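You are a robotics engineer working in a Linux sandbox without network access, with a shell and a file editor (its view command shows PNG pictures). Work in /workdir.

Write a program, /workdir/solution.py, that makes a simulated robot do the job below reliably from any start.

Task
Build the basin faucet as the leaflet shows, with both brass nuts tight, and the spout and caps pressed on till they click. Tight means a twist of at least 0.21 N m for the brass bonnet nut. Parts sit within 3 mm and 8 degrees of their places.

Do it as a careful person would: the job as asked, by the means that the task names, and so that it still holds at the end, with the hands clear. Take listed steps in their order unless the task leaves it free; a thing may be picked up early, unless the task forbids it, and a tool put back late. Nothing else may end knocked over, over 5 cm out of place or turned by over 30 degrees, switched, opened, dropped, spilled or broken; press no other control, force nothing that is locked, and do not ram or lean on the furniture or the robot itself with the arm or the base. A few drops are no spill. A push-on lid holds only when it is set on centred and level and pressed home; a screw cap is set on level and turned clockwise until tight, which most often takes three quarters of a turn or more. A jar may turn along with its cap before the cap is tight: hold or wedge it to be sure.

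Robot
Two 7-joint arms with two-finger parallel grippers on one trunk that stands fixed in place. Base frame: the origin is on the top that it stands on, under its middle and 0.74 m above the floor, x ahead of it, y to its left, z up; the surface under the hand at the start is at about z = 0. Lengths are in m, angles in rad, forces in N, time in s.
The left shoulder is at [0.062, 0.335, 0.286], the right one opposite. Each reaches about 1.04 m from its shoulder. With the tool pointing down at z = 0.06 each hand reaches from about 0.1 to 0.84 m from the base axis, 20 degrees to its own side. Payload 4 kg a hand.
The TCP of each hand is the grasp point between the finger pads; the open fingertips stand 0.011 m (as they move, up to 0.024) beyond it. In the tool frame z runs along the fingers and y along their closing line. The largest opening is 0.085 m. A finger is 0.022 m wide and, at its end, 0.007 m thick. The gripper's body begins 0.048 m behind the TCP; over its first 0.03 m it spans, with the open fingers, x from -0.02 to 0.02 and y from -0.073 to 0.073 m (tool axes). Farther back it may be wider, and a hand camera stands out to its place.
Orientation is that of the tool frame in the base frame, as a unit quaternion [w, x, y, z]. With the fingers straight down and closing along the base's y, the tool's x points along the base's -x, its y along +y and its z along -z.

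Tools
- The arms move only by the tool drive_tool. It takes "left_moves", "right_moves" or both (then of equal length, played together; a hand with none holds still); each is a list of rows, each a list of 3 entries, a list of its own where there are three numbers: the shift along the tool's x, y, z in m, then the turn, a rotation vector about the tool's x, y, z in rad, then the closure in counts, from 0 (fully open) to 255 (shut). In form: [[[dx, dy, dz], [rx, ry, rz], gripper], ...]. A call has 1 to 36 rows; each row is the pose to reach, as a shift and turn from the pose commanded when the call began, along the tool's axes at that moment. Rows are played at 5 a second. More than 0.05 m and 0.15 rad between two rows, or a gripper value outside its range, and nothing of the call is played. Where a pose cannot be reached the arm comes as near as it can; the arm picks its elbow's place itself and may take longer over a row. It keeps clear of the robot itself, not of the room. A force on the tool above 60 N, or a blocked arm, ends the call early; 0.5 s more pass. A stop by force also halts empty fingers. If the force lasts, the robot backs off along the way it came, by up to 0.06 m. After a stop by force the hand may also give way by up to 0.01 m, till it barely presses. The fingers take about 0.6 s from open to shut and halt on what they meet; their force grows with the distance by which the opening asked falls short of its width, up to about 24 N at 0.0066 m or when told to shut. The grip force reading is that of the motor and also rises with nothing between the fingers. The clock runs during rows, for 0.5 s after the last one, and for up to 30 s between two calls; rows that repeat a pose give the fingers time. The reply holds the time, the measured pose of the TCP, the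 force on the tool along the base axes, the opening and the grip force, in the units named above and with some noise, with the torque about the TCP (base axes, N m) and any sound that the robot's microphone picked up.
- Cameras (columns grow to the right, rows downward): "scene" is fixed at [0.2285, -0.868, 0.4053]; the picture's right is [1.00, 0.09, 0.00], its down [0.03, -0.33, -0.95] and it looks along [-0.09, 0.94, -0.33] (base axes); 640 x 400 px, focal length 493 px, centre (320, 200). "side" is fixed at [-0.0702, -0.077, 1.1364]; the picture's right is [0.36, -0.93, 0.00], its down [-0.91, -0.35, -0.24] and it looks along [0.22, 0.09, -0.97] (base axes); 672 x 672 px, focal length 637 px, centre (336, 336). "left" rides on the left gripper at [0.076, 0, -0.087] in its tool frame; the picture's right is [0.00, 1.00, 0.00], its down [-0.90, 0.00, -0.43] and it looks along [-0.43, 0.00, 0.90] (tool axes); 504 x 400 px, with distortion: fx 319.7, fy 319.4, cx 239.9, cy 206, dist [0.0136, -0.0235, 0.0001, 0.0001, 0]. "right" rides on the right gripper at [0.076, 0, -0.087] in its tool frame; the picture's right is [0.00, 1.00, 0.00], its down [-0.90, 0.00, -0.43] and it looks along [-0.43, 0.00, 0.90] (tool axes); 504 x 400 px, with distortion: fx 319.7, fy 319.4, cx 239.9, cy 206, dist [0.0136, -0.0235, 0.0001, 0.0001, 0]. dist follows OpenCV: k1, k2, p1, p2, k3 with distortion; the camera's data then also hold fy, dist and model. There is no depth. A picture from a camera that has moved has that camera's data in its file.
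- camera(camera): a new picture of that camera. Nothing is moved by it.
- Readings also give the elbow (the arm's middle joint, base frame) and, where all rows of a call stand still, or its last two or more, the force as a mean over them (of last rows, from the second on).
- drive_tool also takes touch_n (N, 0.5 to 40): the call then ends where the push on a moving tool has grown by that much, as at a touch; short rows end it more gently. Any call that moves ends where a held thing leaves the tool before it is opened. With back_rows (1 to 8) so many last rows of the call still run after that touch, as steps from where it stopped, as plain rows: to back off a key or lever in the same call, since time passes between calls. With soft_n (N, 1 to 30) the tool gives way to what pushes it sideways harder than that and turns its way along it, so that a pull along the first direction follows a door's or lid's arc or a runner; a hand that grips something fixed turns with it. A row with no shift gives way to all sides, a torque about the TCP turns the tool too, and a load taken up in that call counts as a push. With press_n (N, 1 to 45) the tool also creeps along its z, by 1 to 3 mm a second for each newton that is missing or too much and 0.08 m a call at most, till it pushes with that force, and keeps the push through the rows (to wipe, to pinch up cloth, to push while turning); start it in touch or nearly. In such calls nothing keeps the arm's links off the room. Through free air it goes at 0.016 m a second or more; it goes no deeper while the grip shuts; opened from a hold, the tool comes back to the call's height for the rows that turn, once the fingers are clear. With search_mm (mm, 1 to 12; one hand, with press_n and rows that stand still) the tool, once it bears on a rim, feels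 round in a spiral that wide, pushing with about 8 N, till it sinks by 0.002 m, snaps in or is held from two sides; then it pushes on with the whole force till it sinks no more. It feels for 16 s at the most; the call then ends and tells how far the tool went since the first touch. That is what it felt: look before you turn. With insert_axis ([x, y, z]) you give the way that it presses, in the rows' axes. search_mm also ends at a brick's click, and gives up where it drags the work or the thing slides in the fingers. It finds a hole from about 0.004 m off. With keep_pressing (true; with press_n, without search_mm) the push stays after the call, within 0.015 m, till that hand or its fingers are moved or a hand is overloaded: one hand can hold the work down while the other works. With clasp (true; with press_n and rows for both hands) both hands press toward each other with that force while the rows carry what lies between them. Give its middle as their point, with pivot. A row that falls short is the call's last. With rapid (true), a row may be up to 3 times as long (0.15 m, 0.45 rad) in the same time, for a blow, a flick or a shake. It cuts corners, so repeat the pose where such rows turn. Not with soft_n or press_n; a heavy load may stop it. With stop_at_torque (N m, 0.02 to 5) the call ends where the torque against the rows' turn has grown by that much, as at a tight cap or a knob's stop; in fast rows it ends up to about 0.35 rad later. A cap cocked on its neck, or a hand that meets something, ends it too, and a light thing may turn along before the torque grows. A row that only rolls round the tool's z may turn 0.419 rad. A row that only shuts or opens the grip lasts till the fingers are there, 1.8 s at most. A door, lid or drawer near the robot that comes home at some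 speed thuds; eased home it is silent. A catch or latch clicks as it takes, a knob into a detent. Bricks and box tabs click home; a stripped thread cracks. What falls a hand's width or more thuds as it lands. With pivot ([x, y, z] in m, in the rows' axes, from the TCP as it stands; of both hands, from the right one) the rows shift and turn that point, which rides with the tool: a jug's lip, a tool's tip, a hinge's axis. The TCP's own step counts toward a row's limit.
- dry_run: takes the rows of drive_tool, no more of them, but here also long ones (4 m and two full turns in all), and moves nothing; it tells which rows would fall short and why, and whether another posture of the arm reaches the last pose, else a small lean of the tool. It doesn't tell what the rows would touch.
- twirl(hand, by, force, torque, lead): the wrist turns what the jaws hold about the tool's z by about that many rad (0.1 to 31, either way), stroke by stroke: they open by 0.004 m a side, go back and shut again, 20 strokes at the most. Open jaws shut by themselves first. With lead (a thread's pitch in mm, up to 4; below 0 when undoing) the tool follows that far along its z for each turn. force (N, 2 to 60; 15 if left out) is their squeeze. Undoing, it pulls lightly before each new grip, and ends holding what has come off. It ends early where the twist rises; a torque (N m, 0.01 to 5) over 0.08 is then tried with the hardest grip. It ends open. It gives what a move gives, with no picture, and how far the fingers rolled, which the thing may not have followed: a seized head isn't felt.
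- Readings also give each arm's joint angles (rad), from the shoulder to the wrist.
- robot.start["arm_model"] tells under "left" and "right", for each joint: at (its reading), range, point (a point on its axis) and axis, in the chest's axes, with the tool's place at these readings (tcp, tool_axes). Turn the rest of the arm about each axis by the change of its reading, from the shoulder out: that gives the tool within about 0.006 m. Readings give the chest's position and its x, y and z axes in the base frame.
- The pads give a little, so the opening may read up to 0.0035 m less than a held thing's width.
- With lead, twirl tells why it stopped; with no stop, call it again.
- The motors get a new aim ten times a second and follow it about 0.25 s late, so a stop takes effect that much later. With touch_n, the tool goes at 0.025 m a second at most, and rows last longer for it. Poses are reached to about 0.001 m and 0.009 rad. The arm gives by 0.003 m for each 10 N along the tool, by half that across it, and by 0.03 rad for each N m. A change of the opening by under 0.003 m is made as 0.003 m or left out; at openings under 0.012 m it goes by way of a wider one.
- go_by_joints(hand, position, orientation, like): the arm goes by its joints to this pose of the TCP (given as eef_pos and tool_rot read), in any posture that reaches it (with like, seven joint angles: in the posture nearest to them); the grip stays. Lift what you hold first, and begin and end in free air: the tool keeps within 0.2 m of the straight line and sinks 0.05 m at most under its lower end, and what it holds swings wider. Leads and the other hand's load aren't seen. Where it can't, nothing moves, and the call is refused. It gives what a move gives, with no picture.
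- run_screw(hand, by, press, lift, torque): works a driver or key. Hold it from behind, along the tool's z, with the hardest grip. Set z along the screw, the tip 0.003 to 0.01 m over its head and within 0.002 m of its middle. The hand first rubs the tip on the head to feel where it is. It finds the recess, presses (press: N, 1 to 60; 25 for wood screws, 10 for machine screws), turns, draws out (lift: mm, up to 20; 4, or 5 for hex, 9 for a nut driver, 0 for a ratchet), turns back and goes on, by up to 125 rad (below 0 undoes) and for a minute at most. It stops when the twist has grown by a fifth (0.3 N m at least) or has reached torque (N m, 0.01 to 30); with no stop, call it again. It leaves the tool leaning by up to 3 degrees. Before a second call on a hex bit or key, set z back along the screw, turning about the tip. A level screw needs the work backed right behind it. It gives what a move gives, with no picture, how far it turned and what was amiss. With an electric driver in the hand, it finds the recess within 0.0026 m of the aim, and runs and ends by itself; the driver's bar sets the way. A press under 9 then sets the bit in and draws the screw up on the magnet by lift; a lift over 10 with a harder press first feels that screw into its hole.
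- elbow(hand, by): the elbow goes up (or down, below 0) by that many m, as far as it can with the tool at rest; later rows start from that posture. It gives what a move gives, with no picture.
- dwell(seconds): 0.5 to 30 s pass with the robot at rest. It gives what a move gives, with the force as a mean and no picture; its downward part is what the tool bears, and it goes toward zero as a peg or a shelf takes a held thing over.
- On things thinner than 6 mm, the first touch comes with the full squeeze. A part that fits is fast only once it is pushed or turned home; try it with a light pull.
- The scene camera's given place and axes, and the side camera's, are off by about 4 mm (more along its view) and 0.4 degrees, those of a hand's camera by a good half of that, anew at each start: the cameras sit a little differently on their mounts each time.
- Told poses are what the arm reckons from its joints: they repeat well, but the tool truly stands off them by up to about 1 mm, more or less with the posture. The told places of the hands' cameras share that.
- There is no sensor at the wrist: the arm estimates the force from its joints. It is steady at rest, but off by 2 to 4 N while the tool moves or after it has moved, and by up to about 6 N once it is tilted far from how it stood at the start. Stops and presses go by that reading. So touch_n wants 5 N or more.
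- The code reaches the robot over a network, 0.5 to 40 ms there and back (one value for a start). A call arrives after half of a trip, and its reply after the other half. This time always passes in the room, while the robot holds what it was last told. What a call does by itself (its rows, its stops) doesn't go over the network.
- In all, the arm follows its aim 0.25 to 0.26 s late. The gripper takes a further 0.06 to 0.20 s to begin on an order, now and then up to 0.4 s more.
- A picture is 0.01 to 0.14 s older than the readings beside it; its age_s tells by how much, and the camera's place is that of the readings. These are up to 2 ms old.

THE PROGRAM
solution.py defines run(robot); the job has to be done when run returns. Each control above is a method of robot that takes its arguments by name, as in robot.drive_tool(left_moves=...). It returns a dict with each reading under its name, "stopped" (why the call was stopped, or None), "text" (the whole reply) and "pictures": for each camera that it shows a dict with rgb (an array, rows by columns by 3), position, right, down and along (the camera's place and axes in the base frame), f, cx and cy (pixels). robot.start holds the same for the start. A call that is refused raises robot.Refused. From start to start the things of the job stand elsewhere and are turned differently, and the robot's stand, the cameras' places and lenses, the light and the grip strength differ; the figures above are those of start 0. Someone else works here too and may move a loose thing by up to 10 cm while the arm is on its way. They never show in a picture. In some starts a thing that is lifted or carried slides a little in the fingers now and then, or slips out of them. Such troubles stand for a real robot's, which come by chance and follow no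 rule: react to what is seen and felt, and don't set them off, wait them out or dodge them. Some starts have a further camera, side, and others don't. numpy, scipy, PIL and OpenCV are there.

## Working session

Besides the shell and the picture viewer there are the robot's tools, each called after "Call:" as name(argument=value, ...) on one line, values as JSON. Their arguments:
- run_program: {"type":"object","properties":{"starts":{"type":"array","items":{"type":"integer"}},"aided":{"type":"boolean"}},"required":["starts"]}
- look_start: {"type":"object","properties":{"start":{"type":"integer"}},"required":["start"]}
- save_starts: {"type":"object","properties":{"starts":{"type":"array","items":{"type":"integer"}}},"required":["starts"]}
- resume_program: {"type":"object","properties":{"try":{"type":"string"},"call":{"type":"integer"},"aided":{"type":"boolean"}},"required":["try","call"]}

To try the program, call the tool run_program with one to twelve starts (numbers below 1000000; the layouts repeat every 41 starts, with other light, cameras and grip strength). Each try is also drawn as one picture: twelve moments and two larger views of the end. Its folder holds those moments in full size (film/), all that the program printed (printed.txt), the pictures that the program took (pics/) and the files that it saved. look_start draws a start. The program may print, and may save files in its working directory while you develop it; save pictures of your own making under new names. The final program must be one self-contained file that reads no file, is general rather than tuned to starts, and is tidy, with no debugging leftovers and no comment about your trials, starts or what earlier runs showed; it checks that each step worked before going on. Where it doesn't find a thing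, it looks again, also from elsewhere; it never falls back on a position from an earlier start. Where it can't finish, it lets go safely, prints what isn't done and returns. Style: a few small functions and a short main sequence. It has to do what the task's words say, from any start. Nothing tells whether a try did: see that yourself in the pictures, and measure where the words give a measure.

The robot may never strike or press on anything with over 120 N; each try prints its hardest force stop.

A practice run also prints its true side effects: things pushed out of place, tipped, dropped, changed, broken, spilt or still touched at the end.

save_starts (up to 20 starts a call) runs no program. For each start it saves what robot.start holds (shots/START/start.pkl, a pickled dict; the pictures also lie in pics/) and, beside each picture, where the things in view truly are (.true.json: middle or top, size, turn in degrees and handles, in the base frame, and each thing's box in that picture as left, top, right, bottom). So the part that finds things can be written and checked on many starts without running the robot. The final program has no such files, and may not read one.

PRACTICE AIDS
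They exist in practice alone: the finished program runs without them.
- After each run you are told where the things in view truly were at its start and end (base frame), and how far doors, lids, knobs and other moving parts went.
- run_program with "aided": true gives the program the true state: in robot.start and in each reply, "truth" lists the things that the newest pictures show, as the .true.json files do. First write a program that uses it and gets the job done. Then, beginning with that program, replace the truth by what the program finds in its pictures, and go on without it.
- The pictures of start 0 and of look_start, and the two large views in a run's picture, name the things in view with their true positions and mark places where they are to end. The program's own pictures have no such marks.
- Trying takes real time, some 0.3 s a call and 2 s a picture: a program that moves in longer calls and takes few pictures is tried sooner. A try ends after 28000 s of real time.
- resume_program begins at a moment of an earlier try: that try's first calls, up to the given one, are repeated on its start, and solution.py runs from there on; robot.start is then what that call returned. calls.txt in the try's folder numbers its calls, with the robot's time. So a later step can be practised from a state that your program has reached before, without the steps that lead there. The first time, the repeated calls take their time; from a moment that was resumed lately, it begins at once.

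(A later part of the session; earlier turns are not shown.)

```bash
cd /workdir; cat src/g_bench.py src/h_job.py
```

```text
# ---------------------------------------------------------------- what is known of the table

SURVEY = [((0.38, 0.27), (0.16, 0.48), 85), ((0.45, 0.27), (0.45, 0.52), 85), ((0.57, 0.22), (0.70, 0.28), 85),
          ((0.57, 0.05), (0.78, 0.03), 85), ((0.53, 0.17), (0.42, 0.20), 45), ((0.38, 0.10), (0.22, 0.10), 85),
          ((0.36, 0.19), (0.20, 0.22), 20)]  # eye, target and opening (mm), for the left arm


class Bench:
    """The arms, the body, the loose and the fitted parts, and the heights of all other things."""

    def __init__(self, robot):
        self.arms = [Arm(robot, side) for side in ("left", "right")]
        self.body, self.loose, self.fitted = None, [], []
        self.failed = []  # poses of a hand that led to trouble
        self.grasped = []  # the kind, for each grasp at a loose part
        self.other_things, self.surveys = np.zeros(ROOM.size, np.float32), 0

    def assembly(self):
        return placed(BODY, self.body) + [solid for part in self.fitted for solid in part.solids]

    def fixed(self):
        body = [] if self.body is None else [placed(BODY, self.body)]
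        return [POLE, *(arm.foot for arm in self.arms), *body, *(part.solids for part in self.fitted)]

    def shapes(self, without=None):
        return self.fixed() + [part.solids for part in self.loose if part is not without]

    def disturbed(self):
        """The kinds of which a part was handled and isn't fitted."""
        fitted = [part.kind for part in self.fitted]
        return [kind for kind in self.grasped if self.grasped.count(kind) > fitted.count(kind)]

    def under_spout(self):
        """The cells from which a part can't be lifted once the spout is on."""
        return ROOM.widened(relief([] if self.body is None else [placed(SPOUT.shape, self.body)]), 0.045) > 0

    def loose_parts(self, kind):
        """The loose parts of a kind, the best seen first."""
        return sorted((part for part in self.loose if part.kind is kind), key=lambda part: -part.mark)

    def look_from(self, stations):
        """Pictures from those stations (arm, pose and opening) that can be reached."""
        for arm, tool, opening in stations:
            with contextlib.suppress(Trouble, arm.robot.Refused):
                travel(self, arm, tool)
                arm.set_fingers(opening)
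                yield arm.look()

    def over_the_table(self):
        """Stations that show the whole table, each time from a little elsewhere."""
        aside = np.array([(0, 0, 0.52), (0.04, -0.03, 0.46), (-0.02, -0.02, 0.49)][self.surveys % 3])
        self.surveys += 1
        return [(arm, arm.aimed(((*eye, 0) + aside) * arm.mirror, (*target, 0) * arm.mirror, -Y), opening * MM)
                for arm, (eye, target, opening) in itertools.product(self.arms, SURVEY)]

    def look_around(self, arm, place):
        """Close pictures of a place from four sides."""
        return self.look_from((arm, pose(place, spin * Z) @ pose(turn=np.pi * Y) @ pose(-0.13 * Z), FULL_OPENING)
                              for spin in np.radians([-135, -45, 45, 135]))

    def look_at_body(self, arm):
        return list(self.look_around(arm, self.body[:3, 3] + 0.05 * Z))

    def locate_body(self, views):
        """Finds the body, and the true places of the cameras on the hands; gives the closer views taken for it."""
        for arm in self.arms:
            calibrate_on_fingers(arm, [view for view in views if view.arm is arm])
        self.body = calibrate(self.arms, views, find_body(views))
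        self.other_things = carve(views, self.shapes(), -self.body[:3, 0])
        closer = [view for arm in self.arms[::-1] for view in self.look_at_body(arm)]
        for _ in range(2):
            self.body = calibrate(self.arms, views + closer, self.body)
        return closer

    def survey(self):
        """Finds the body, if need be, and all that is still loose."""
        views = list(self.look_from(self.over_the_table()))
        if len({view.arm for view in views}) < 2:
            raise Trouble("the hands don't get over the table")
        if self.body is None:
            views += self.locate_body(views)
        table = ROOM.places(np.nonzero(cv2.erode(ROOM.share(views, "table", 0), np.ones((15, 15))) > 0.5))
        plan = Plan(table.min(axis=0) - 0.09, table.max(axis=0) + 0.09, 3 * MM)
        self.loose = self.identify(views, plan)
        self.other_things = carve(views, self.shapes(), -self.body[:3, 0])

    def identify(self, views, plan):
        """The parts that are still wanted and their holders: as they were laid out, or else lying any way."""
        wanted = [kind for kind, _ in STEPS[len(self.fitted):] if kind is not ROD]
        found = find_parts(views, plan, [RACK, STAND, *wanted], self.fixed(), self.disturbed())
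        rods = [standing_rod(views, part.pose @ IN_RACK) for part in found if part.kind is RACK]
        for part in found:
            if part.kind in wanted:
                wanted.remove(part.kind)
        if ROD in self.disturbed() or all(rod.mark < FAINT for rod in rods):
            wanted.append(ROD)
        found += find_parts(views, plan, wanted, self.fixed() + [part.solids for part in found], wanted)
        return found + rods

    def search_plate(self, kind):
        """Looks whether a part has fallen on the body's plate; if so, its weakest sighting on the table was false."""
        for arm in self.arms:
            views = self.look_at_body(arm)
            if len(views) > 2:
                for part in filter(None, [find_on_plate(views, kind, self.body, self.assembly())]):
                    wanted = [kind for kind, _ in STEPS[len(self.fitted):]].count(kind)
                    false = self.loose_parts(kind)[wanted - 1:]
                    self.loose = [part, *(other for other in self.loose if other not in false)]
                return

    def review(self, part, views):
        """Measures a loose part in close views, and seeks it there if it was moved or may lie otherwise."""
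        if part.kind is ROD and tilt_of(part.pose) < 45:
            rack, = self.loose_parts(RACK)
            self.review(rack, views)
            seen = standing_rod(views, rack.pose @ IN_RACK, True)
        elif hull_of(part.solids)[:, 2].min() > 0.02:
            seen = sighted(views, part.kind, part.pose, True, screens=self.assembly())
        else:
            seen = sighted(views, part.kind, part.pose, True)
            if seen.mark < max(FAINT, part.mark / 2) or part.kind in self.disturbed():
                plan = Plan(part.pose[:3, 3] - 0.2, part.pose[:3, 3] + 0.2, 2 * MM)
                for found in find_parts(views, plan, [part.kind], self.shapes(part), [part.kind]):
                    seen = found if found.mark > 1.1 * seen.mark else seen
        if seen.mark < np.clip(part.mark / 2, FAINT, 0.3):
            raise Trouble(f"the {part.kind.name} is no longer where it was")
        part.pose = seen.pose


# ---------------------------------------------------------------- handling parts

def take(bench, part, goal, choose=choose_way):
    """Looks at a loose part and lifts it; gives the way on which it goes on."""
    for _ in range(4):
        way = choose(bench, part, goal)
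        if way is None:
            raise Trouble(f"the {part.kind.name} can't be reached")
        arm, planned = way.arm, part.pose @ way.grip
        travel(bench, arm, planned @ STAND_OFF)
        arm.set_fingers(way.hold.wide_open)
        bench.review(part, look_twice(bench, arm))
        tool = part.pose @ way.grip
        if alike(tool, planned, 8 * MM, 0.2) and Clearance(bench, part).cost(arm, tool, way.hold) < np.inf:
            bench.grasped.append(part.kind)
            grasp(arm, part, way.hold, way.grip)
            bench.loose.remove(part)
            arm.move(shifted(arm.aim, LIFT * Z), step=0.01)
            return way
    raise Trouble(f"the {part.kind.name} doesn't stay put")


def grasp(arm, part, hold, grip):
    """Slides the open fingers over a part, shuts them on it and measures how it sits in them."""
    arm.hold = hold
    arm.reach(part.pose @ grip @ pose(-0.035 * Z))
    arm.reach(part.pose @ grip, step=0.005, touch_n=8)
    arm.set_fingers((hold.width - hold.squeeze) * MM)
    arm.load, arm.up, arm.clicked = Part(part.kind, inverse(arm.tool) @ part.pose), arm.tool[2, :3] * (1, 0, 1), False
    arm.load.pose[:3, 3] -= hold.pinch(part.kind, arm.load.pose)[:3, 3] * Y  # the pads centre it
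    feel_load(arm, 1 * MM)


def let_go(arm):
    """Opens the fingers and backs away along them."""
    arm.load = None
    arm.set_fingers(max(arm.opening, arm.hold.wide_open - 2 * MM))
    arm.move(arm.aim @ pose(-0.03 * Z), step=0.01)
    arm.move(arm.aim @ pose(-0.06 * Z))
    arm.hold = None


def swung(view, T, pinch):
    """The pose of the held spout, whose weight may have swung it from T about the pinched point."""
    swings = [nudged(T, np.array([0, 0, 0, *turn * view.tool[:3, 1]]), pinch) for turn in np.radians(range(-90, 91, 5))]
    return max([T, *swings], key=lambda at: rating([view], SPOUT.shape, at, held=True).sum() + 0.18 * (at is T))


def feel_load(arm, slide=2.5 * MM, view=None):
    """Makes sure that the part is in the fingers, and measures it anew if it has slid or tipped in them."""
    view, kind, T = view or arm.look(), arm.load.kind, arm.tool @ arm.load.pose
    if arm.opening / MM > arm.hold.width + 2.5:
        arm.lose_load()
    if kind is not SEAT:  # rubber is squashed out of shape
        axis, pinch = arm.hold.pinch(kind, T)[:3, 2:].T
        was_up, arm.up = arm.up, view.tool[2, :3] * (1, 0, 1)
        slack = play((0.1, 0.1, 0), (0.3, 0.5 if kind is ROD else 3, 0), view.tool)
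        slack[[0, 2], :3] += slide * np.array([was_up - arm.up, arm.up]) @ view.tool[:3, :3].T  # it slides downward
        slack[5, 3:] = np.radians(4 if kind is SPOUT else 0.5) * axis
        found = swung(view, T, pinch) if kind is SPOUT else T
        found = match([view], kind.shape, found, slack, 4, pinch, held=True)[0]
        found = refine([view], kind.shape, found, slack / 2, about=pinch, held=True)
        before, after = (rating([view], kind.shape, there, held=True) for there in (T, found))
        if (after - before).sum() > 0.07:
            arm.load.pose = inverse(view.tool) @ found
            if not alike(T, found, 1, 0.35):
                raise Trouble(f"the {kind.name} has swung round in the fingers")
    return view


def set_down(bench, arm, goal):
    """Puts the held part on the table."""
    part = Part(arm.load.kind, settled(arm.load.kind, goal), 0.4)
    travel(bench, arm, shifted(goal, 0.025 * Z) @ inverse(arm.load.pose))
    feel_load(arm)
    arm.move(shifted(goal, 0.01 * Z) @ inverse(arm.load.pose), step=0.005, touch_n=8)
    arm.move(shifted(goal, -0.5 * MM * Z) @ inverse(arm.load.pose), step=0.002, touch_n=5)
    let_go(arm)
    bench.loose.append(part)
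    return part


def hand_over(bench, giver, place, way):
    """Passes the held part to the other hand, at a place in the air."""
    travel(bench, giver, place @ inverse(giver.load.pose))
    near = feel_load(giver)
    part = Part(giver.load.kind, giver.tool @ giver.load.pose)
    travel(bench, way.arm, part.pose @ way.grip @ STAND_OFF)
    way.arm.set_fingers(way.hold.wide_open)
    views, screens = [near, way.arm.look()], placed(HAND + fingers(giver.opening), giver.tool)
    slack, pinch = play((1.5,) * 3, (2,) * 3), giver.hold.pinch(part.kind, part.pose)[:3, 3]
    part.pose = match(views, part.kind.shape, part.pose, slack, 3, pinch, screens=screens)[0]
    part.pose = refine(views, part.kind.shape, part.pose, slack / 2, about=pinch, screens=screens)
    grasp(way.arm, part, way.hold, way.grip)
    let_go(giver)
    travel(bench, giver, giver.rest)


def set_aside(bench, part):
    way = take(bench, part, bench.body @ pose(0.1 * Z), way_aside)
    set_down(bench, way.arm, way.goal)


def make_room_at(bench, part):
    """Moves the nearest part aside that crowds this one."""
    others = [other for other in bench.loose if other is not part and other.kind not in (RACK, STAND, ROD)]
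    gaps = [(cdist(hull_of(part.solids), hull_of(other.solids)).min(), other) for other in others]
    for gap, other in cheapest(gaps):
        if gap < 0.06:
            set_aside(bench, other)
    return part


def make_room_for_spout(bench):
    """Moves the parts aside that the spout would stand over."""
    for part in list(bench.loose):
        if part.kind in (HANDLE, *CAPS) and bench.under_spout()[ROOM.cells(hull_of(part.solids))].any():
            set_aside(bench, part)


def fetch(bench, kind, goal):
    """Gets a part into a hand that can take it to the goal; gives that way."""
    parts = bench.loose_parts(kind)
    if not parts:
        raise Trouble(f"no {kind.name} is seen")
    part = next((part for part in parts if choose_way(bench, part, goal)), None) or make_room_at(bench, parts[0])
    for _ in range(5):
        way = take(bench, part, goal)
        if way.final:
            return way
        if way.taker:
            hand_over(bench, way.arm, way.goal, way.taker)
            return way.taker
        part = set_down(bench, way.arm, way.goal)
    raise Trouble(f"the {kind.name} can't be taken to its place")


def put_away(bench, arm):
    """Puts the held part on a free place, as nearly at rest as it can be."""
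    draw_out(arm)
    feel_load(arm)
    clearance, kind, grip = Clearance(bench), arm.load.kind, inverse(arm.load.pose)
    places = free_places(bench, clearance)
    for _, goal in cheapest(landings(clearance, arm, kind, arm.hold, grip, places, kind.tilts[0], 180)):
        set_down(bench, arm, goal)


def free_hands(bench):
    """Leaves both hands empty and clear of the things."""
    for arm in sorted(bench.arms, key=lambda arm: arm.load is not None):
        bench.failed.append(arm.tool)
        for step in (lambda: arm.load and put_away(bench, arm), lambda: arm.hold and let_go(arm)):
            with contextlib.suppress(Trouble, arm.robot.Refused):
                step()


# ---------------------------------------------------------------- building

def as_seen(bench, views, goal, *in_the_way):
    """Where a pose on the body lies by close views of the body, and of a valve that is still open there."""
    screens = [solid for part in (*in_the_way, *bench.fitted) for solid in part.solids]
    body = refine(views, BODY, bench.body, play((1.5, 1.5, 0.7), (0.1, 0.1, 0.3)), (4, 3, 2, 1.5, 1.5), screens=screens)
    if len(bench.fitted) < 4 and len(views) > 1:
        body = refine(views, [VALVES[len(bench.fitted) % 2]], body, play((0.5, 0.5, 0.5)), screens=screens)
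    return body @ inverse(bench.body) @ goal


def line_up(bench, arm, goal):
    """Brings the held part near its goal and looks at both; gives the goal as seen."""
    kind = arm.load.kind
    rise = (kind.entry - kind.release) * MM
    travel(bench, arm, shifted(goal, (rise + 0.045) * Z) @ inverse(arm.load.pose))
    views = look_twice(bench, arm)
    feel_load(arm, view=views[-1])
    seen = as_seen(bench, views, goal, Part(kind, arm.tool @ arm.load.pose))
    arm.reach(shifted(seen, (rise + 7 * MM) * Z) @ inverse(arm.load.pose), step=0.01)
    feel_load(arm)
    return seen


def lower(arm, goal):
    """Lowers the held part as far as it goes without force; tells whether that is down to the goal."""
    kind, way = arm.load.kind, (goal - arm.aim @ arm.load.pose)[2, 3] * Z
    arm.move(shifted(arm.aim, way), step=(1 if kind is SEAT else 3) * MM, touch_n=6)
    return (arm.tool @ arm.load.pose - goal)[2, 3] < kind.short * MM


def slip_in(arm, goal):
    """Lowers the held part from right over the goal, and feels for the way in; tells whether it went down."""
    kind = arm.load.kind
    pecks = {SEAT: 5, ROD: 20}.get(kind, 1)  # these would tip in the fingers if they were rubbed on the rim
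    for peck in range(pecks):
        there = shifted(goal, carry(pose(turn=2.4 * peck * Z), 0.8 * MM * np.sqrt(peck + (peck > 0)) * X))
        arm.move(shifted(there, (kind.entry - kind.release + 1.5) * MM * Z) @ inverse(arm.load.pose), step=0.003)
        arm.centre_load(there)
        if lower(arm, goal):
            return True
    if pecks == 1:
        arm.stay(1, search_mm=3, **arm.pushing(9))
        return lower(arm, goal)


def draw_out(arm):
    """Lifts the held part clear of where it goes in."""
    rise = (arm.load.kind.entry + 9) * MM - (arm.aim @ arm.load.pose)[2, 3]
    arm.move(shifted(arm.aim, max(rise, 0) * Z), step=0.005)


def in_notches(arm, goal):
    """Whether the held cartridge is all the way down; the loosened fingertips feel for its shoulder."""
    load, arm.load, over = arm.load, None, arm.aim
    arm.set_fingers(12.4 * MM)
    shoulder = carry(goal, load.kind.shape[2].corners[-1, 1] * Z)[2]
    arm.move(shifted(over, (shoulder - carry(over, fingertip(arm.opening) * Z)[2]) * Z), step=2 * MM, touch_n=6)
    gap = carry(arm.tool, fingertip(arm.opening) * Z)[2] - shoulder
    arm.move(over, step=3 * MM)
    arm.set_fingers((arm.hold.width - arm.hold.squeeze) * MM)
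    arm.load = load
    return gap < 2.2 * MM


def set_on(bench, arm, goal):
    """Sets the held part on the body; gives the pose in which it went on."""
    kind = arm.load.kind
    for _ in range(4):
        seen = line_up(bench, arm, goal)
        if slip_in(arm, seen) and (kind not in CARTRIDGES or in_notches(arm, seen)):
            return goal
        draw_out(arm)
        if kind in CARTRIDGES:  # its lugs may lie across the notches
            goal = min((goal @ pose(turn=turn * Z) for turn in (-np.pi / 2, np.pi / 2)),
                       key=lambda T: Clearance(bench).cost(arm, T @ inverse(arm.load.pose), arm.hold, 0.1))
    raise Trouble(f"the {kind.name} doesn't go on")


def go_over(bench, part):
    """Takes an open hand over a part on the body, as straight above as it needs; gives the arm and its grip."""
    clearance, ways = Clearance(bench), itertools.product(bench.arms, slants(part.kind.slant * (part.kind is not NUT)))
    for _, arm, grip in cheapest((cost, arm, grip) for arm, slant in ways
                                 for cost, grip in clearance.fitting(arm, part.kind, part.pose, slant)):
        travel(bench, arm, part.pose @ grip @ STAND_OFF)
        arm.set_fingers(part.kind.holds[0].wide_open)
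        return arm, grip
    raise Trouble(f"the {part.kind.name} can't be reached on the body")


def regrip(bench, part):
    """Takes a part that is on the body, and sets it straight."""
    arm, grip = go_over(bench, part)
    views = look_twice(bench, arm)
    home = seen = as_seen(bench, views, part.pose, part)
    if part.kind is SPOUT:  # it may have turned
        seen = match(views, SPOUT.shape, home, play((0.3, 0.3, 0.5), (0, 0, 6)), 4)[0]
    grasp(arm, Part(part.kind, seen), part.kind.holds[0], grip)
    arm.move(home @ grip, rows=4)
    return arm


def screw_tight(arm):
    """Screws the held nut down till the twist has risen well over what is asked."""
    arm.load, start = None, arm.aim
    for _ in range(4):
        arm.call(arm.robot.twirl, start, hand=arm.side, by=30, torque=0.3, force=20, lead=1.5)
        if "torque" in arm.stopped:
            return arm.call(arm.robot.twirl, start, hand=arm.side, by=1, torque=0.4, force=20, lead=1.5)
    raise Trouble("the nut doesn't get tight")


def click_home(arm):
    for force in (10, 15, 20, 25):
        if not arm.clicked:
            arm.stay(6, **arm.pushing(force))
    if not arm.clicked:
        raise Trouble(f"the {arm.load.kind.name} didn't click")


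def stand_up(bench, rod):
    """Pinches the rod's knob against its lean and lets it come to rest, till it is felt and seen to be upright."""
    arm, _ = go_over(bench, Part(KNOB, rod.pose))
    for pinches in range(12):
        views = look_twice(bench, arm)
        home = as_seen(bench, views, rod.pose, rod)
        aside = knob_aside(views, home)
        if pinches and np.linalg.norm(aside) < (3.5 if pinches < 7 else 4.5) * MM:
            rod.fast = True
            return
        knob = Part(KNOB, pose(home[:3, 3] - aside / 5, (bearing(aside) + np.pi / 2) * Z))
        arm, grip = go_over(bench, knob)
        grasp(arm, knob, KNOB.holds[0], grip)
        arm.load = None
        arm.set_fingers(16.5 * MM)
        arm.stay(6)
        let_go(arm)
    raise Trouble("the rod doesn't stay upright")


def fasten(arm, part):
    """Screws the held part tight or presses it home, and lets it go."""
    try:
        (screw_tight if part.kind is NUT else click_home)(arm)
        part.pose[2, 3], part.fast = part.kind.home * MM, True
    finally:
        let_go(arm)


def shows(bench, view, part):
    """Whether a view shows a part in its place."""
    if part.kind is SEAT:  # it darkens the inside of its valve, which is else brassy
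        mouth, plate = (np.vstack([ring_points(r * MM, z * MM, MM)[0] for r in radii])
                        for radii, z in (((2, 4, 6, 8), 26.5), ((24,), 0)))
        tint = tints(view.rgb) - view.arm.table_tint
        red, blue, light = tint[view.cells(carry(part.pose, mouth))].T
        dark = light < np.median(tint[view.cells(carry(part.pose, plate))][:, 2]) - 0.6
        return (dark & (red - blue < 0.16)).mean() > 0.32
    marks = match([view], part.kind.shape, part.pose, play((0.7, 0.7, 0.5), (0, 0, 1)), 2, screens=bench.assembly())[1]
    return marks[0] * marks[1] > (0.3 if part.kind in (NUT, COLLAR) else 0.15)  # these hide edges like their own


def check(bench, arm, part):
    """Makes sure that a part sits in its place, by a look from where the hand is or else from around."""
    views = itertools.chain([arm.look()], bench.look_around(arm, part.pose[:3, 3] + 0.01 * Z))
    if not any(shows(bench, view, part) for view in views):
        raise Trouble(f"the {part.kind.name} isn't in its place")


def fit(bench, kind, spot):
    """Brings a part to its place on the body."""
    if kind is SPOUT:
        make_room_for_spout(bench)
    way = fetch(bench, kind, bench.body @ pose(np.array([*spot, kind.release]) * MM))
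    arm, part = way.arm, Part(kind, way.goal, fast=kind not in (NUT, SPOUT, *CAPS, ROD))
    try:
        part.pose = set_on(bench, arm, way.goal)
    except Slipped:
        if apart(arm.tool, way.goal) > 0.04:  # else it may have fallen into its place
            raise
    if arm.load and (kind in CAPS or kind is NUT and tilt_of(arm.tool) > 177):
        bench.fitted.append(part)
        return fasten(arm, part)
    unsure = kind in CARTRIDGES and not arm.load  # its lugs may lie across the notches, so it is taken again
    let_go(arm)
    part.pose[2, 3] = (kind.home + 2 * unsure if part.fast else kind.release) * MM
    if kind is not ROD:  # the fingers feel for that
        check(bench, arm, part)
    (bench.loose if unsure else bench.fitted).append(part)


def go_on(bench):
    """Makes the last part fast if it isn't yet, or else fits the next one."""
    if all(part.fast for part in bench.fitted):
        return fit(bench, *STEPS[len(bench.fitted)])
    part = bench.fitted[-1]
    if part.kind is not ROD:
        return fasten(regrip(bench, part), part)
    try:
        stand_up(bench, part)
    except Slipped:
        bench.fitted.remove(part)
        raise


def steps_left(bench):
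    return [kind.name for kind, _ in STEPS[sum(part.fast for part in bench.fitted):]]


def run(robot):
    bench, troubles = Bench(robot), []
    while steps_left(bench) and troubles.count(steps_left(bench)) < 6:
        try:
            bench.survey()
            if troubles.count(steps_left(bench)) in (2, 4) and bench.disturbed():
                bench.search_plate(bench.disturbed()[-1])
            while steps_left(bench):
                go_on(bench)
        except (Trouble, robot.Refused, ValueError, cv2.error) as trouble:
            print("trouble:", trouble)
            troubles.append(steps_left(bench))
            free_hands(bench)
    for arm in bench.arms:
        with contextlib.suppress(Trouble, robot.Refused):
            travel(bench, arm, arm.rest)
    if steps_left(bench):
        print("not done:", ", ".join(steps_left(bench)))
```

```bash
cd /workdir; cat dev/l1.py; echo ------; cat dev/l2.py; echo -----; cat dev/clean.py; echo ----; cat dev/data.py; echo; cat dev/logwrap.py | head -80
```

```text
from data import *
def panel(L=302,W=420,lean=60,t=3,z=2): return placed([Block("chrome",L,W,-t,0,(L/2,0))],pose(z*MM*Z,-np.radians(lean)*Y))
PANEL=panel()
def find_leaflet(views,body,refined=True):
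    table,window,found=ROOM.share(views,"table",0),Plan((-0.26,-0.26),np.array([0.26,0.26]),ROOM.cell),[]
    for yaw in bearing(-body[:3,0])+np.radians(range(-30,31,2)):
        x,y,_=carry(pose(turn=-yaw*Z),window.places(np.indices(window.size).reshape(2,-1))).T/MM
        under=(x>0)&(x<120)&(abs(y)<210)
        around=[(x>-15)&(x<0)&(abs(y)<210),(abs(x)<30)&(abs(abs(y)-220)<10)]
        stencil=sum(a/a.sum() for a in around)-2*under/under.sum()
        fit=cv2.filter2D(table,-1,stencil.reshape(window.size))
        found.append((fit.max(),pose(ROOM.places(np.nonzero(fit==fit.max()))[0],yaw*Z)))
    return max(found,key=lambda f:f[0])
if __name__=='__main__':
  ims=[]
  for name in sys.argv[1:]:
    R=Run(name); vs=[R.view(i) for i in range(14)]; t=time.time()
    f,T=find_leaflet(vs,R.body); t=time.time()-t
    T1=refine(vs,PANEL,T,play((5,5,0),(0,0,1.5)),(5,4,3,2,1.5))
    # free fit
    from scipy.optimize import minimize
    sh=PANEL; T2=refine(vs,sh,T1,play((5,5,3),(0,3,1.5),T1),(5,4,3,2,2,1.5,1.5))
    best=max((rating(vs,panel(L,W),refine(vs,panel(L,W),T2,play((3,3,3),(0,2,1),T1)))[0],L,W) for L in (294,298,302,306) for W in (416,420,424))
    T3=refine(vs,panel(*best[1:]),T2,play((3,3,3),(0,2,1),T1))
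    print(name,'%.2f %.1fs'%(f,t),T[:3,3],np.degrees(bearing(T[:3,0])).round(1),'->',T1[:3,3],np.degrees(bearing(T1[:3,0])).round(1),rating(vs,PANEL,T1),'free',T3[:3,3],'lean %.1f'%(60+np.degrees(np.arcsin(T3[2,0]))),best,flush=True)
    for v in best_views(vs,hull_of(placed(PANEL,T1)))[:2]:
        im=v.rgb[:,:,::-1].copy()
        for u in v.pixels(hull_of(placed(PANEL,T1))).astype(int): cv2.circle(im,tuple(u.tolist()),1,(255,0,255),-1)
        ims.append(im)
  sheet(ims,4)
------
from l1 import *
PANEL=panel(302,420,60.3,4,4.5)
def fit(vs,body):
    f,T=find_leaflet(vs,body); T,m=match(vs,PANEL,T,play((8,8,0),(0,0,1.5)),4); T=refine(vs,PANEL,T,play((2,2,0),(0,0,.5))); return T,rating(vs,PANEL,T)
def dist(T,P):
    s=placed(PANEL,T)[0]; q=abs(carry(inverse(s.frame),P))-s.half
    d=np.linalg.norm(np.maximum(q,0),axis=1)+np.minimum(q.max(1),0); return d
if __name__=='__main__':
  for name in sys.argv[1:]:
    R=Run(name); vs=[R.view(i) for i in range(14)]; T,m=fit(vs,R.body)
    last={}; ev=[]; n=0
    for name_,k,r in R.D['calls']:
        if isinstance(r,str): continue
        n+=1
        if name_=='camera': continue
        for side,a in R.arms.items():
            q=np.array(r[side+'_joint angles']); o=r[side+'_opening']
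            if side in last and abs(q-last[side]).max()>.002:
                best=(9,)
                for f in np.linspace(0,1,int(abs(q-last[side]).max()/.05)+2)[1:]:
                    tool,j=a.chain(last[side]+f*(q-last[side])); links=(np.linspace(j[3],j[5],9)[:,None]+LINK_RING).reshape(-1,3)
                    P=np.vstack([HAND_POINTS[::2],finger_points(round(o,2))[::9]]); d=dist(T,np.vstack([carry(tool,P),links])); i=d.argmin()
                    if d[i]<best[0]: best=(d[i],n,round(r['clock']),name_[:5],side[0],round(f,1),(P[i]*1e3).round().tolist() if i<len(P) else 'link',(carry(inverse(T),np.vstack([carry(tool,P),links])[i])*1e3).round().tolist())
                ev.append(best)
            last[side]=q
    ev.sort(key=lambda e:e[0]); print(name,T[:2,3],'%.1f'%np.degrees(bearing(T[:3,0])),m,'min %.0f'%(ev[0][0]*1e3),flush=True)
    for e in sorted(e[1:]+('%.0f'%(e[0]*1e3),) for e in ev[:5] if e[0]<.012): print('   ',*e)
-----
"""views of a run made with the clean build"""
from data import *
import json
class A: pass
def clean_views(name,lo,hi,opening=None):
    d='/workdir/runs/'+name; fs=sorted(glob.glob(d+'/pics/*.png'),key=lambda f:int(os.path.basename(f).split('_')[0])); arms={}; out=[]
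    for s in ('left','right'):
        a=arms[s]=A(); a.side=s; a.mount=pose_of_axes((.0757,0,-.0871),(0,1,0),(-.9,0,-.43),(-.43,0,.9)); a.table_tint=np.array([-0.14,-0.19,4.9],np.float32)
    for f in fs:
        n=int(os.path.basename(f).split('_')[0])
        if lo<=n<=hi and n:
            j=json.load(open(f[:-3]+'json')); a=arms[f.split('_')[-1][:-4]]; a.opening=opening or [.085,.085,.085,.085,.045,.085,.02][len(out)%7]
            v=View(dict(j,rgb=np.array(Image.open(f).convert('RGB'))),camera_pose(j)@inverse(a.mount),a); v.n=n; out.append(v)
    return out
----
import sys,pickle,glob,types,time,os
sys.path[:0]=['/workdir/tools']
_src=''.join(open(f).read() for f in sorted(glob.glob('/workdir/src/*.py')))
open('/workdir/out/whole.py','w').write(_src); sys.path.insert(0,'/workdir/out')
from whole import *
import whole
from truth import truth
np.set_printoptions(precision=3,suppress=True,linewidth=220)
KINDS={k.name:k for k,_ in STEPS}
NAMES={'rubber seat':'seat','red valve cartridge':'red cartridge','blue valve cartridge':'blue cartridge','brass bonnet nut':'nut','chrome valve cover':'cover','nylon bushing':'bushing','chrome spout collar':'collar','chrome spout':'spout','cross handle':'handle','red index cap':'red cap','blue index cap':'blue cap','drain lift rod':'rod'}
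STARTS=(44,47,48,49,54,55,57,60,65,68,72,76)
def fixed_tool(pic,side,told):
    M=told.copy(); M[:3,3]=(.0757,0,-.0871)
    return shifted(camera_pose(pic)@inverse(M),-np.array({'left':(-1,-.05,1.7),'right':(-.45,-.35,.05)}[side])*MM)
class Bot:
    def __init__(s,start): s.start=start
def survey_data(s,run='016'):
    D=pickle.load(open(f'/workdir/runs/{run}_start{s}/shots.pkl','rb')); st=dict(D['start']); st['pictures']={}
    for x in D['shots']:
        T=pose(st[x['side']+'_eef_pos'],Rotation.from_quat(np.roll(st[x['side']+'_tool_rot'],-1)).as_rotvec())@x['mount']
        st['pictures'][x['side']]=dict(position=T[:3,3],right=T[:3,0],down=T[:3,1],along=T[:3,2])
    arms={k:Arm(Bot(st),k) for k in('left','right')}; views=[]
    for x in D['shots']:
        a=arms[x['side']]; a.opening=x['opening']; views.append(View(x['pic'],fixed_tool(x['pic'],x['side'],x['mount']),a))
    return arms,views
def true_parts(s):
    return [(NAMES[t['name']],pose([*t['centre'][:2],t['foot_top_z'][0]],(0,0,np.radians(t['yaw']))),t) for t in truth(s%41)]
def crop(v,P,half,k,marks=()):
    c=v.pixels(P); M=np.array([[k,0,half*k-c[0]*k],[0,k,half*k-c[1]*k]]); im=cv2.warpAffine(v.rgb[:,:,::-1],M,(int(2*half*k),)*2,flags=cv2.INTER_CUBIC)
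    for sh,T in marks:
        eye=(inverse(T)@v.camera)[:3,3]; P,_=edges_of(sh,eye,0.0015); P=P[in_sight(sh,P,eye)]
        for u in (v.pixels(carry(T,P))@M[:,:2].T+M[:,2]+.5).astype(int):
            if 0<=u[0]<im.shape[1] and 0<=u[1]<im.shape[0]: im[u[1]:u[1]+2,u[0]:u[0]+2]=(255,0,255)
    return im
def sheet(ims,n,name='a'):
    ims=list(ims)+[0*ims[0]]*(-len(ims)%n); cv2.imwrite(f'/workdir/out/{name}.png',np.vstack([np.hstack(ims[k:k+n]) for k in range(0,len(ims),n)]))
def calibrated(s):
    arms,views=survey_data(s); m,body=pickle.load(open(f'/workdir/out/cal{s}.pkl','rb'))
    for k in arms: arms[k].mount=m[k]
    return arms,[v for v in views if v.opening>0.08],body
from PIL import Image
def unp(p): return None if p is None else Part({**KINDS,'rack':RACK,'stand':STAND}[p[0]],p[2],p[3])
class Run:
    def __init__(s,name):
        s.dir=glob.glob(f'/workdir/runs/{name}')[0]; s.D=pickle.load(open(s.dir+'/views.pkl','rb')); s.V=s.D['views']; st=dict(s.D['start']); st['pictures']={}
        for side,m in s.D['told'].items():
            T=pose(st[side+'_eef_pos'],Rotation.from_quat(np.roll(st[side+'_tool_rot'],-1)).as_rotvec())@m
            st['pictures'][side]=dict(position=T[:3,3],right=T[:3,0],down=T[:3,1],along=T[:3,2])
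        s.arms={k:Arm(Bot(st),k) for k in('left','right')}; s.sv=s.D['surveys']
        for k,a in s.arms.items(): a.told_mount=a.mount
        if int(name[:3])<=21:
            for x in s.V: x['tool']=fixed_tool(x['pic'],x['side'],s.D['told'][x['side']])
        if s.sv:
            s.body=s.sv[0]['body']
            for k,a in s.arms.items(): a.mount=s.sv[0]['mounts'][k]
        s.fitted=[unp(p) for p in s.D['fitted']]
        s.files=sorted(glob.glob(s.dir+'/pics/*.png'),key=lambda f:int(os.path.basename(f).split('_')[0])); s.files=[f for f in s.files if not os.path.basename(f).startswith('000_')]
    def view(s,i):
        x=s.V[i]; a=s.arms[x['side']]; a.opening=x['opening']; a.table_tint=x['tint']
        v=View(dict(x['pic'],rgb=np.array(Image.open(s.files[i]).convert('RGB'))),x['tool'],a); v.x=x; return v
    def truth(s,i,name): return [t for t in s.V[i]['truth'] or [] if NAMES.get(t['name'])==name]
def ba_run(name):
    R=Run(name); M=pickle.load(open('/workdir/out/ba.pkl','rb'))[1]
    for k,a in R.arms.items(): a.mount=M.get((name,k),a.mount)
    return R
def tpose(t): return pose([*t['centre'][:2],t['foot_top_z'][0]],(0,0,np.radians(t['yaw'])))
def bench_of(R,k,nfit,angles=None):
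    B=Bench.__new__(Bench); B.arms=list(R.arms.values()); sv=R.sv[k]; B.body=sv['body']; B.loose=[unp(p) for p in sv['loose']]; B.fitted=R.fitted[:nfit]; B.other_things=sv['other'].astype(np.float32); B.surveys=1; B.failed=[]; B.grasped=[]
    return B
def put(arm,tool): arm.tool=arm.aim=tool; arm.angles=arm.posture(tool)
import collections
def why(B,part):
    C=Clearance(B,part)
    for arm in B.arms:
      for hold in part.kind.holds:
        for lean in sorted(slants(48)):
            c=collections.Counter()
            for g in grips_of(part.kind,hold,part.pose,lean,OVER_TABLE):
                tool=part.pose@g
                if C.under(C.near,carry(tool,finger_points(hold.wide_open)),-MM): c['fingers']+=1; continue
                r='ok'
                for n,t in zip('gsu',(tool,tool@STAND_OFF,shifted(tool,LIFT*Z))):
                    a=arm.posture(t)
                    if a is None: r='ik'+n; break
                    tl,j=arm.chain(a); P=carry(tl,HAND_POINTS); links=(np.linspace(j[3],j[5],9)[:,None]+LINK_RING).reshape(-1,3)
                    if C.under(C.far,P,8*MM): r='hand'+n; break
                    if C.under(C.far,links,8*MM): r='link'+n; break
                    if inside(C.columns,P).any(): r='col'+n; break
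                c[r]+=1
            print(arm.side[0],hold.width,lean,dict(c))
def hmap(B,name='a',marks=()):
    h=Clearance(B).near; im=cv2.applyColorMap(np.uint8(np.clip(h/0.3,0,1)**.5*255),cv2.COLORMAP_TURBO)
    for m in marks: cv2.circle(im,tuple(int(x[0]) for x in ROOM.cells(m[None])[::-1]),14,(255,255,255),1)
    cv2.imwrite(f'/workdir/out/{name}.png',im[::-1,::-1])
def saved_bench(name,upto=None):
    R=Run(name); B=bench_of(R,0,0); D=pickle.load(open(f'/workdir/out/sv_{name}.pkl','rb')); B.loose=[unp(p) for p in D['loose']]; B.other_things=D['other']; B.fitted=[]
    for a in B.arms: put(a,a.rest)
    for kind,spot in STEPS[:upto or 0]:
        B.loose.remove(B.loose_parts(kind)[0]); B.fitted.append(Part(kind,B.body@pose(np.array([*spot,kind.home])*MM)))
    kind,spot=STEPS[upto or 0]
    return R,B,B.loose_parts(kind)[0],B.body@pose(np.array([*spot,kind.release])*MM)
def why_fit(B,part,T,slant,lift=LIFT):
    C=Clearance(B,part); kind=part.kind
    for arm in B.arms:
        c=collections.Counter()
        for g in fitting_grips(kind,slant):
            tool=T@g
            if abs(tool[2,1])>=.14 or tool[2,2]>=0: c['unlevel']+=1; continue
            c[reason(C,arm,tool,kind.holds[0].wide_open,lift)]+=1
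        print(arm.side[0],slant,dict(c))
def reason(C,arm,tool,o,lift=LIFT):
    if C.under(C.near,carry(tool,finger_points(o)),-MM): return 'fingers'
    for n,t in zip('gsu',(tool,tool@STAND_OFF,shifted(tool,lift*Z))):
        a=arm.posture(t)
        if a is None: return 'ik'+n
        tl,j=arm.chain(a); P=carry(tl,HAND_POINTS); links=(np.linspace(j[3],j[5],9)[:,None]+LINK_RING).reshape(-1,3)
        if C.under(C.far,P,8*MM): return 'hand'+n
        if C.under(C.far,links,8*MM): return 'link'+n
        if inside(C.columns,P).any(): return 'col'+n
    return 'ok'



# ================================================================ DEV ONLY: logging
import pickle as _pk, time as _tm, traceback as _tb
np.set_printoptions(precision=2, suppress=True, linewidth=250)
_LOG = open('log.txt', 'w'); _ST = dict(depth=0, clock=0, call=0, truth=None, stack=[], bench=None); _VIEWS = []; _CALLS = []
_NAMES = {'rubber seat': 'seat', 'red valve cartridge': 'red cartridge', 'blue valve cartridge': 'blue cartridge', 'brass bonnet nut': 'nut', 'chrome valve cover': 'cover', 'nylon bushing': 'bushing', 'chrome spout collar': 'collar', 'chrome spout': 'spout', 'cross handle': 'handle', 'red index cap': 'red cap', 'blue index cap': 'blue cap', 'drain lift rod': 'rod'}
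def _log(*a):
    _LOG.write('%4d %6.1f ' % (_ST['call'], _ST['clock']) + ' ' * _ST['depth'] + ' '.join(map(str, a)) + '\n'); _LOG.flush()
def _err(part, T=None):
    T = part.pose if T is None else T
    pts = next(skin_of(placed(part.kind.shape, T), .002)); c = (pts.min(0) + pts.max(0)) / 2
    if part.kind.name != 'spout': c = carry(T, np.array([0, 0, (next(skin_of(part.kind.shape, .002))[:, 2].max()) / 2]))
    else: c = carry(T, np.array([.049, 0, .042]))
    ts = [t for t in _ST['truth'] or [] if _NAMES.get(t['name']) == part.kind.name]
    if not ts: return 'notruth'
    t = min(ts, key=lambda t: np.linalg.norm(t['centre'] - c))
    return 'true-est %s yaw %s/%.0f tilt %s/%.0f' % ((t['centre'] - c) * 1e3, t['yaw'], np.degrees(bearing(T[:3, 0])), t['tilt'], np.degrees(angle_between(T[:3, 2], Z)))
class _Robot:
    def __init__(s, r): s.r = r; s.start = r.start; s.Refused = r.Refused
    def __getattr__(s, name):
        def call(**k):
            _ST['call'] += 1
            try: r = getattr(s.r, name)(**k)
            except s.Refused as e:
                _log('REFUSED', name, str(e)[:300], np.array(k.get('position', 0)) * 1e3); _CALLS.append((name, k, str(e))); _ST['call'] -= 1; raise
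            _CALLS.append((name, k, {a: ({c: {x: y for x, y in p.items() if x != 'rgb'} for c, p in b.items()} if a == 'pictures' else b) for a, b in r.items()}))
            _ST['clock'] = r.get('clock', _ST['clock'])
            if name == 'camera': _ST['truth'] = r.get('truth'); _ST['pic'] = r['pictures'][k['camera']]; return r
            side = k.get('hand') or ('left' if 'left_moves' in k else 'right' if 'right_moves' in k else None)
            if side:
                heard = [l for l in r['text'].split('\n') if 'heard' in l or 'short' in l]
                rows = k.get(side + '_moves'); opt = {a: b for a, b in k.items() if a not in ('hand', 'position', 'orientation', 'like', 'insert_axis', side + '_moves')}
                miss = 'miss %.1f dq %.2f' % (np.linalg.norm(np.subtract(r[side + '_eef_pos'], k['position'])) * 1e3, np.abs(np.subtract(r[side + '_joint angles'], k['like'])).max()) if 'like' in k else ''
                _log('.', name[:5], side[0], len(rows) if rows else '', np.array(rows[-1][0]) * 1e3 if rows else '', opt or '', '->', np.array(r[side + '_eef_pos']) * 1e3, 'F', np.array(r[side + '_force']).round(1), 'o %.1f' % (r[side + '_opening'] * 1e3), miss,
                     *(['STOP:', r['stopped']] if r['stopped'] else []), *heard, *([r.get('fingers rolled'), r.get('strokes'), np.array(r[side + '_torque']) * 100] if name == 'twirl' or 'stop_at_torque' in k else []))
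            return r
        return call
def _wrap(name, before=None, after=None, owner=None):
    f = getattr(owner, name) if owner else globals()[name]
    def g(*a, **k):
        if before: _log(name, before(*a, **k))
        _ST['depth'] += 1; _ST['stack'].append(name); t = _tm.process_time()
        try: r = f(*a, **k)
        except Trouble as e: _log('TROUBLE in', name, e); raise
        finally: _ST['depth'] -= 1; _ST['stack'].pop()
        try:
            if after: _log(name + '=', after(r, *a, **k), 'cpu %.1f' % (_tm.process_time() - t))
        except Exception as e: _log('LOGFAIL', name, repr(e))
        return r
    setattr(owner, name, g) if owner else globals().__setitem__(name, g)
def _p(p): return None if p is None else (p.kind.name, 0, p.pose.copy(), p.mark)
_look = Arm.look
def _look2(arm):
    v = _look(arm); b = _ST['bench']; pic = dict(_ST['pic']); rgb = pic.pop('rgb')
    _VIEWS.append(dict(call=_ST['call'], stack=list(_ST['stack']), pic=pic, tool=v.tool, opening=v.opening, side=arm.side, mount=arm.mount, tint=arm.table_tint, truth=_ST['truth'], load=_p(arm.load), hold=arm.hold and (arm.hold.width, arm.hold.height), step=len(b.fitted)))
    v.index = len(_VIEWS) - 1
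    return v
Arm.look = _look2
_init = Bench.__init__
def _init2(s, robot): _init(s, robot); _ST['bench'] = s; _ST['told'] = {a.side: a.mount for a in s.arms}
Bench.__init__ = _init2
def _note(view, **k): _VIEWS[view.index].update(k); return 'v%d' % view.index
def _way(w): return None if w is None else '%s slant %.0f goal %s' % (w.arm.side, np.degrees(angle_between(w.grip[:3, 2], -Z)), w.goal[:3, 3] * 1e3) + (' THEN ' + _way(w.taker) if w.taker else '' if w.final else ' TABLE tilt %.0f' % tilt_of(w.goal))
def _surveyed(r, b):
    _ST.setdefault('surveys', []).append(dict(body=b.body, loose=[_p(p) for p in b.loose], other=b.other_things.astype(np.float16), mounts={a.side: a.mount for a in b.arms}))
    keep = _ST['truth']; _ST['truth'] = [t for v in _VIEWS[-22:] for t in v['truth'] or []]
    s = 'body %s yaw %.1f ' % (b.body[:3, 3] * 1e3, np.degrees(bearing(b.body[:3, 0]))) + ''.join('\n      %s %s %.2f %s' % (p.kind.name, p.pose[:3, 3] * 1e3, p.mark, _err(p)) for p in b.loose); _ST['truth'] = keep
    return s
_wrap('survey', lambda b: '', _surveyed, Bench)
_wrap('review', None, lambda r, b, p, vs: ' '.join(_note(v, part=_p(p)) for v in vs) + ' %s %s' % (p.pose[:3, 3] * 1e3, _err(p)), Bench)
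_sighted = sighted
def sighted(*a, **k):
    r = _sighted(*a, **k)
    if _ST['stack'][-1:] == ['review']: _log('sighted', r.kind.name, r.pose[:3, 3] * 1e3, 'tilt %.0f mark %.2f' % (tilt_of(r.pose), r.mark))
    return r
_wrap('fit', lambda b, k, s: '=========== %d %s %s' % (len(b.fitted), k.name, s))
_choose = choose_way
def choose_way(b, p, g, *a):
    t = _tm.process_time(); r = _choose(b, p, g, *a)
```

```bash
cd /workdir; ls runs/031_start143 runs/031_start143/pics | tail -22; cat runs/031_start143/printed.txt | tail -20; ls -d runs/02[6-9]_* | wc -l; ls runs/026_start143
```

```text
film.png
pics
printed.txt
solution.py

runs/031_start143/pics:
000_left.json
000_left.png
000_right.json
000_right.png
000_scene.json
000_scene.png
000_side.json
000_side.png
007_scene.json
007_scene.png
011_scene.json
011_scene.png
014_scene.json
014_scene.png
020_scene.json
020_scene.png
41.1 None
48
calls.txt
film
film.png
log.txt
pics
printed.txt
solution.py
views.pkl
```

```bash
cd /workdir/dev; time python l1.py 026_start143 028_start189 026_start140 029_start205 2>&1 | cut -c1-260
```

```text
026_start143 1.66 1.7s [0.516 0.336 0.   ] -2.1 -> [0.517 0.337 0.   ] -2.3 [0.236 0.977 0.76 ] free [0.519 0.337 0.002] lean 60.2 (np.float64(0.3035279340824761), 306, 420)
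028_start189 1.76 2.0s [ 0.522 -0.06   0.   ] -6.1 -> [ 0.525 -0.058  0.   ] -6.8 [0.723 0.98  0.81 ] free [ 0.525 -0.058  0.002] lean 60.3 (np.float64(0.7648334878858581), 302, 420)
026_start140 1.70 2.1s [0.454 0.168 0.   ] 0.0 -> [0.455 0.168 0.   ] -0.1 [0.691 0.983 0.867] free [0.457 0.168 0.002] lean 60.3 (np.float64(0.7595928020476926), 302, 420)
029_start205 1.69 1.6s [0.538 0.138 0.   ] 8.0 -> [0.541 0.135 0.   ] 8.1 [0.73  0.984 0.759] free [0.541 0.135 0.002] lean 60.2 (np.float64(0.7747773965066276), 302, 420)
real	0m25.191s
user	0m32.019s
sys	0m0.514s
```

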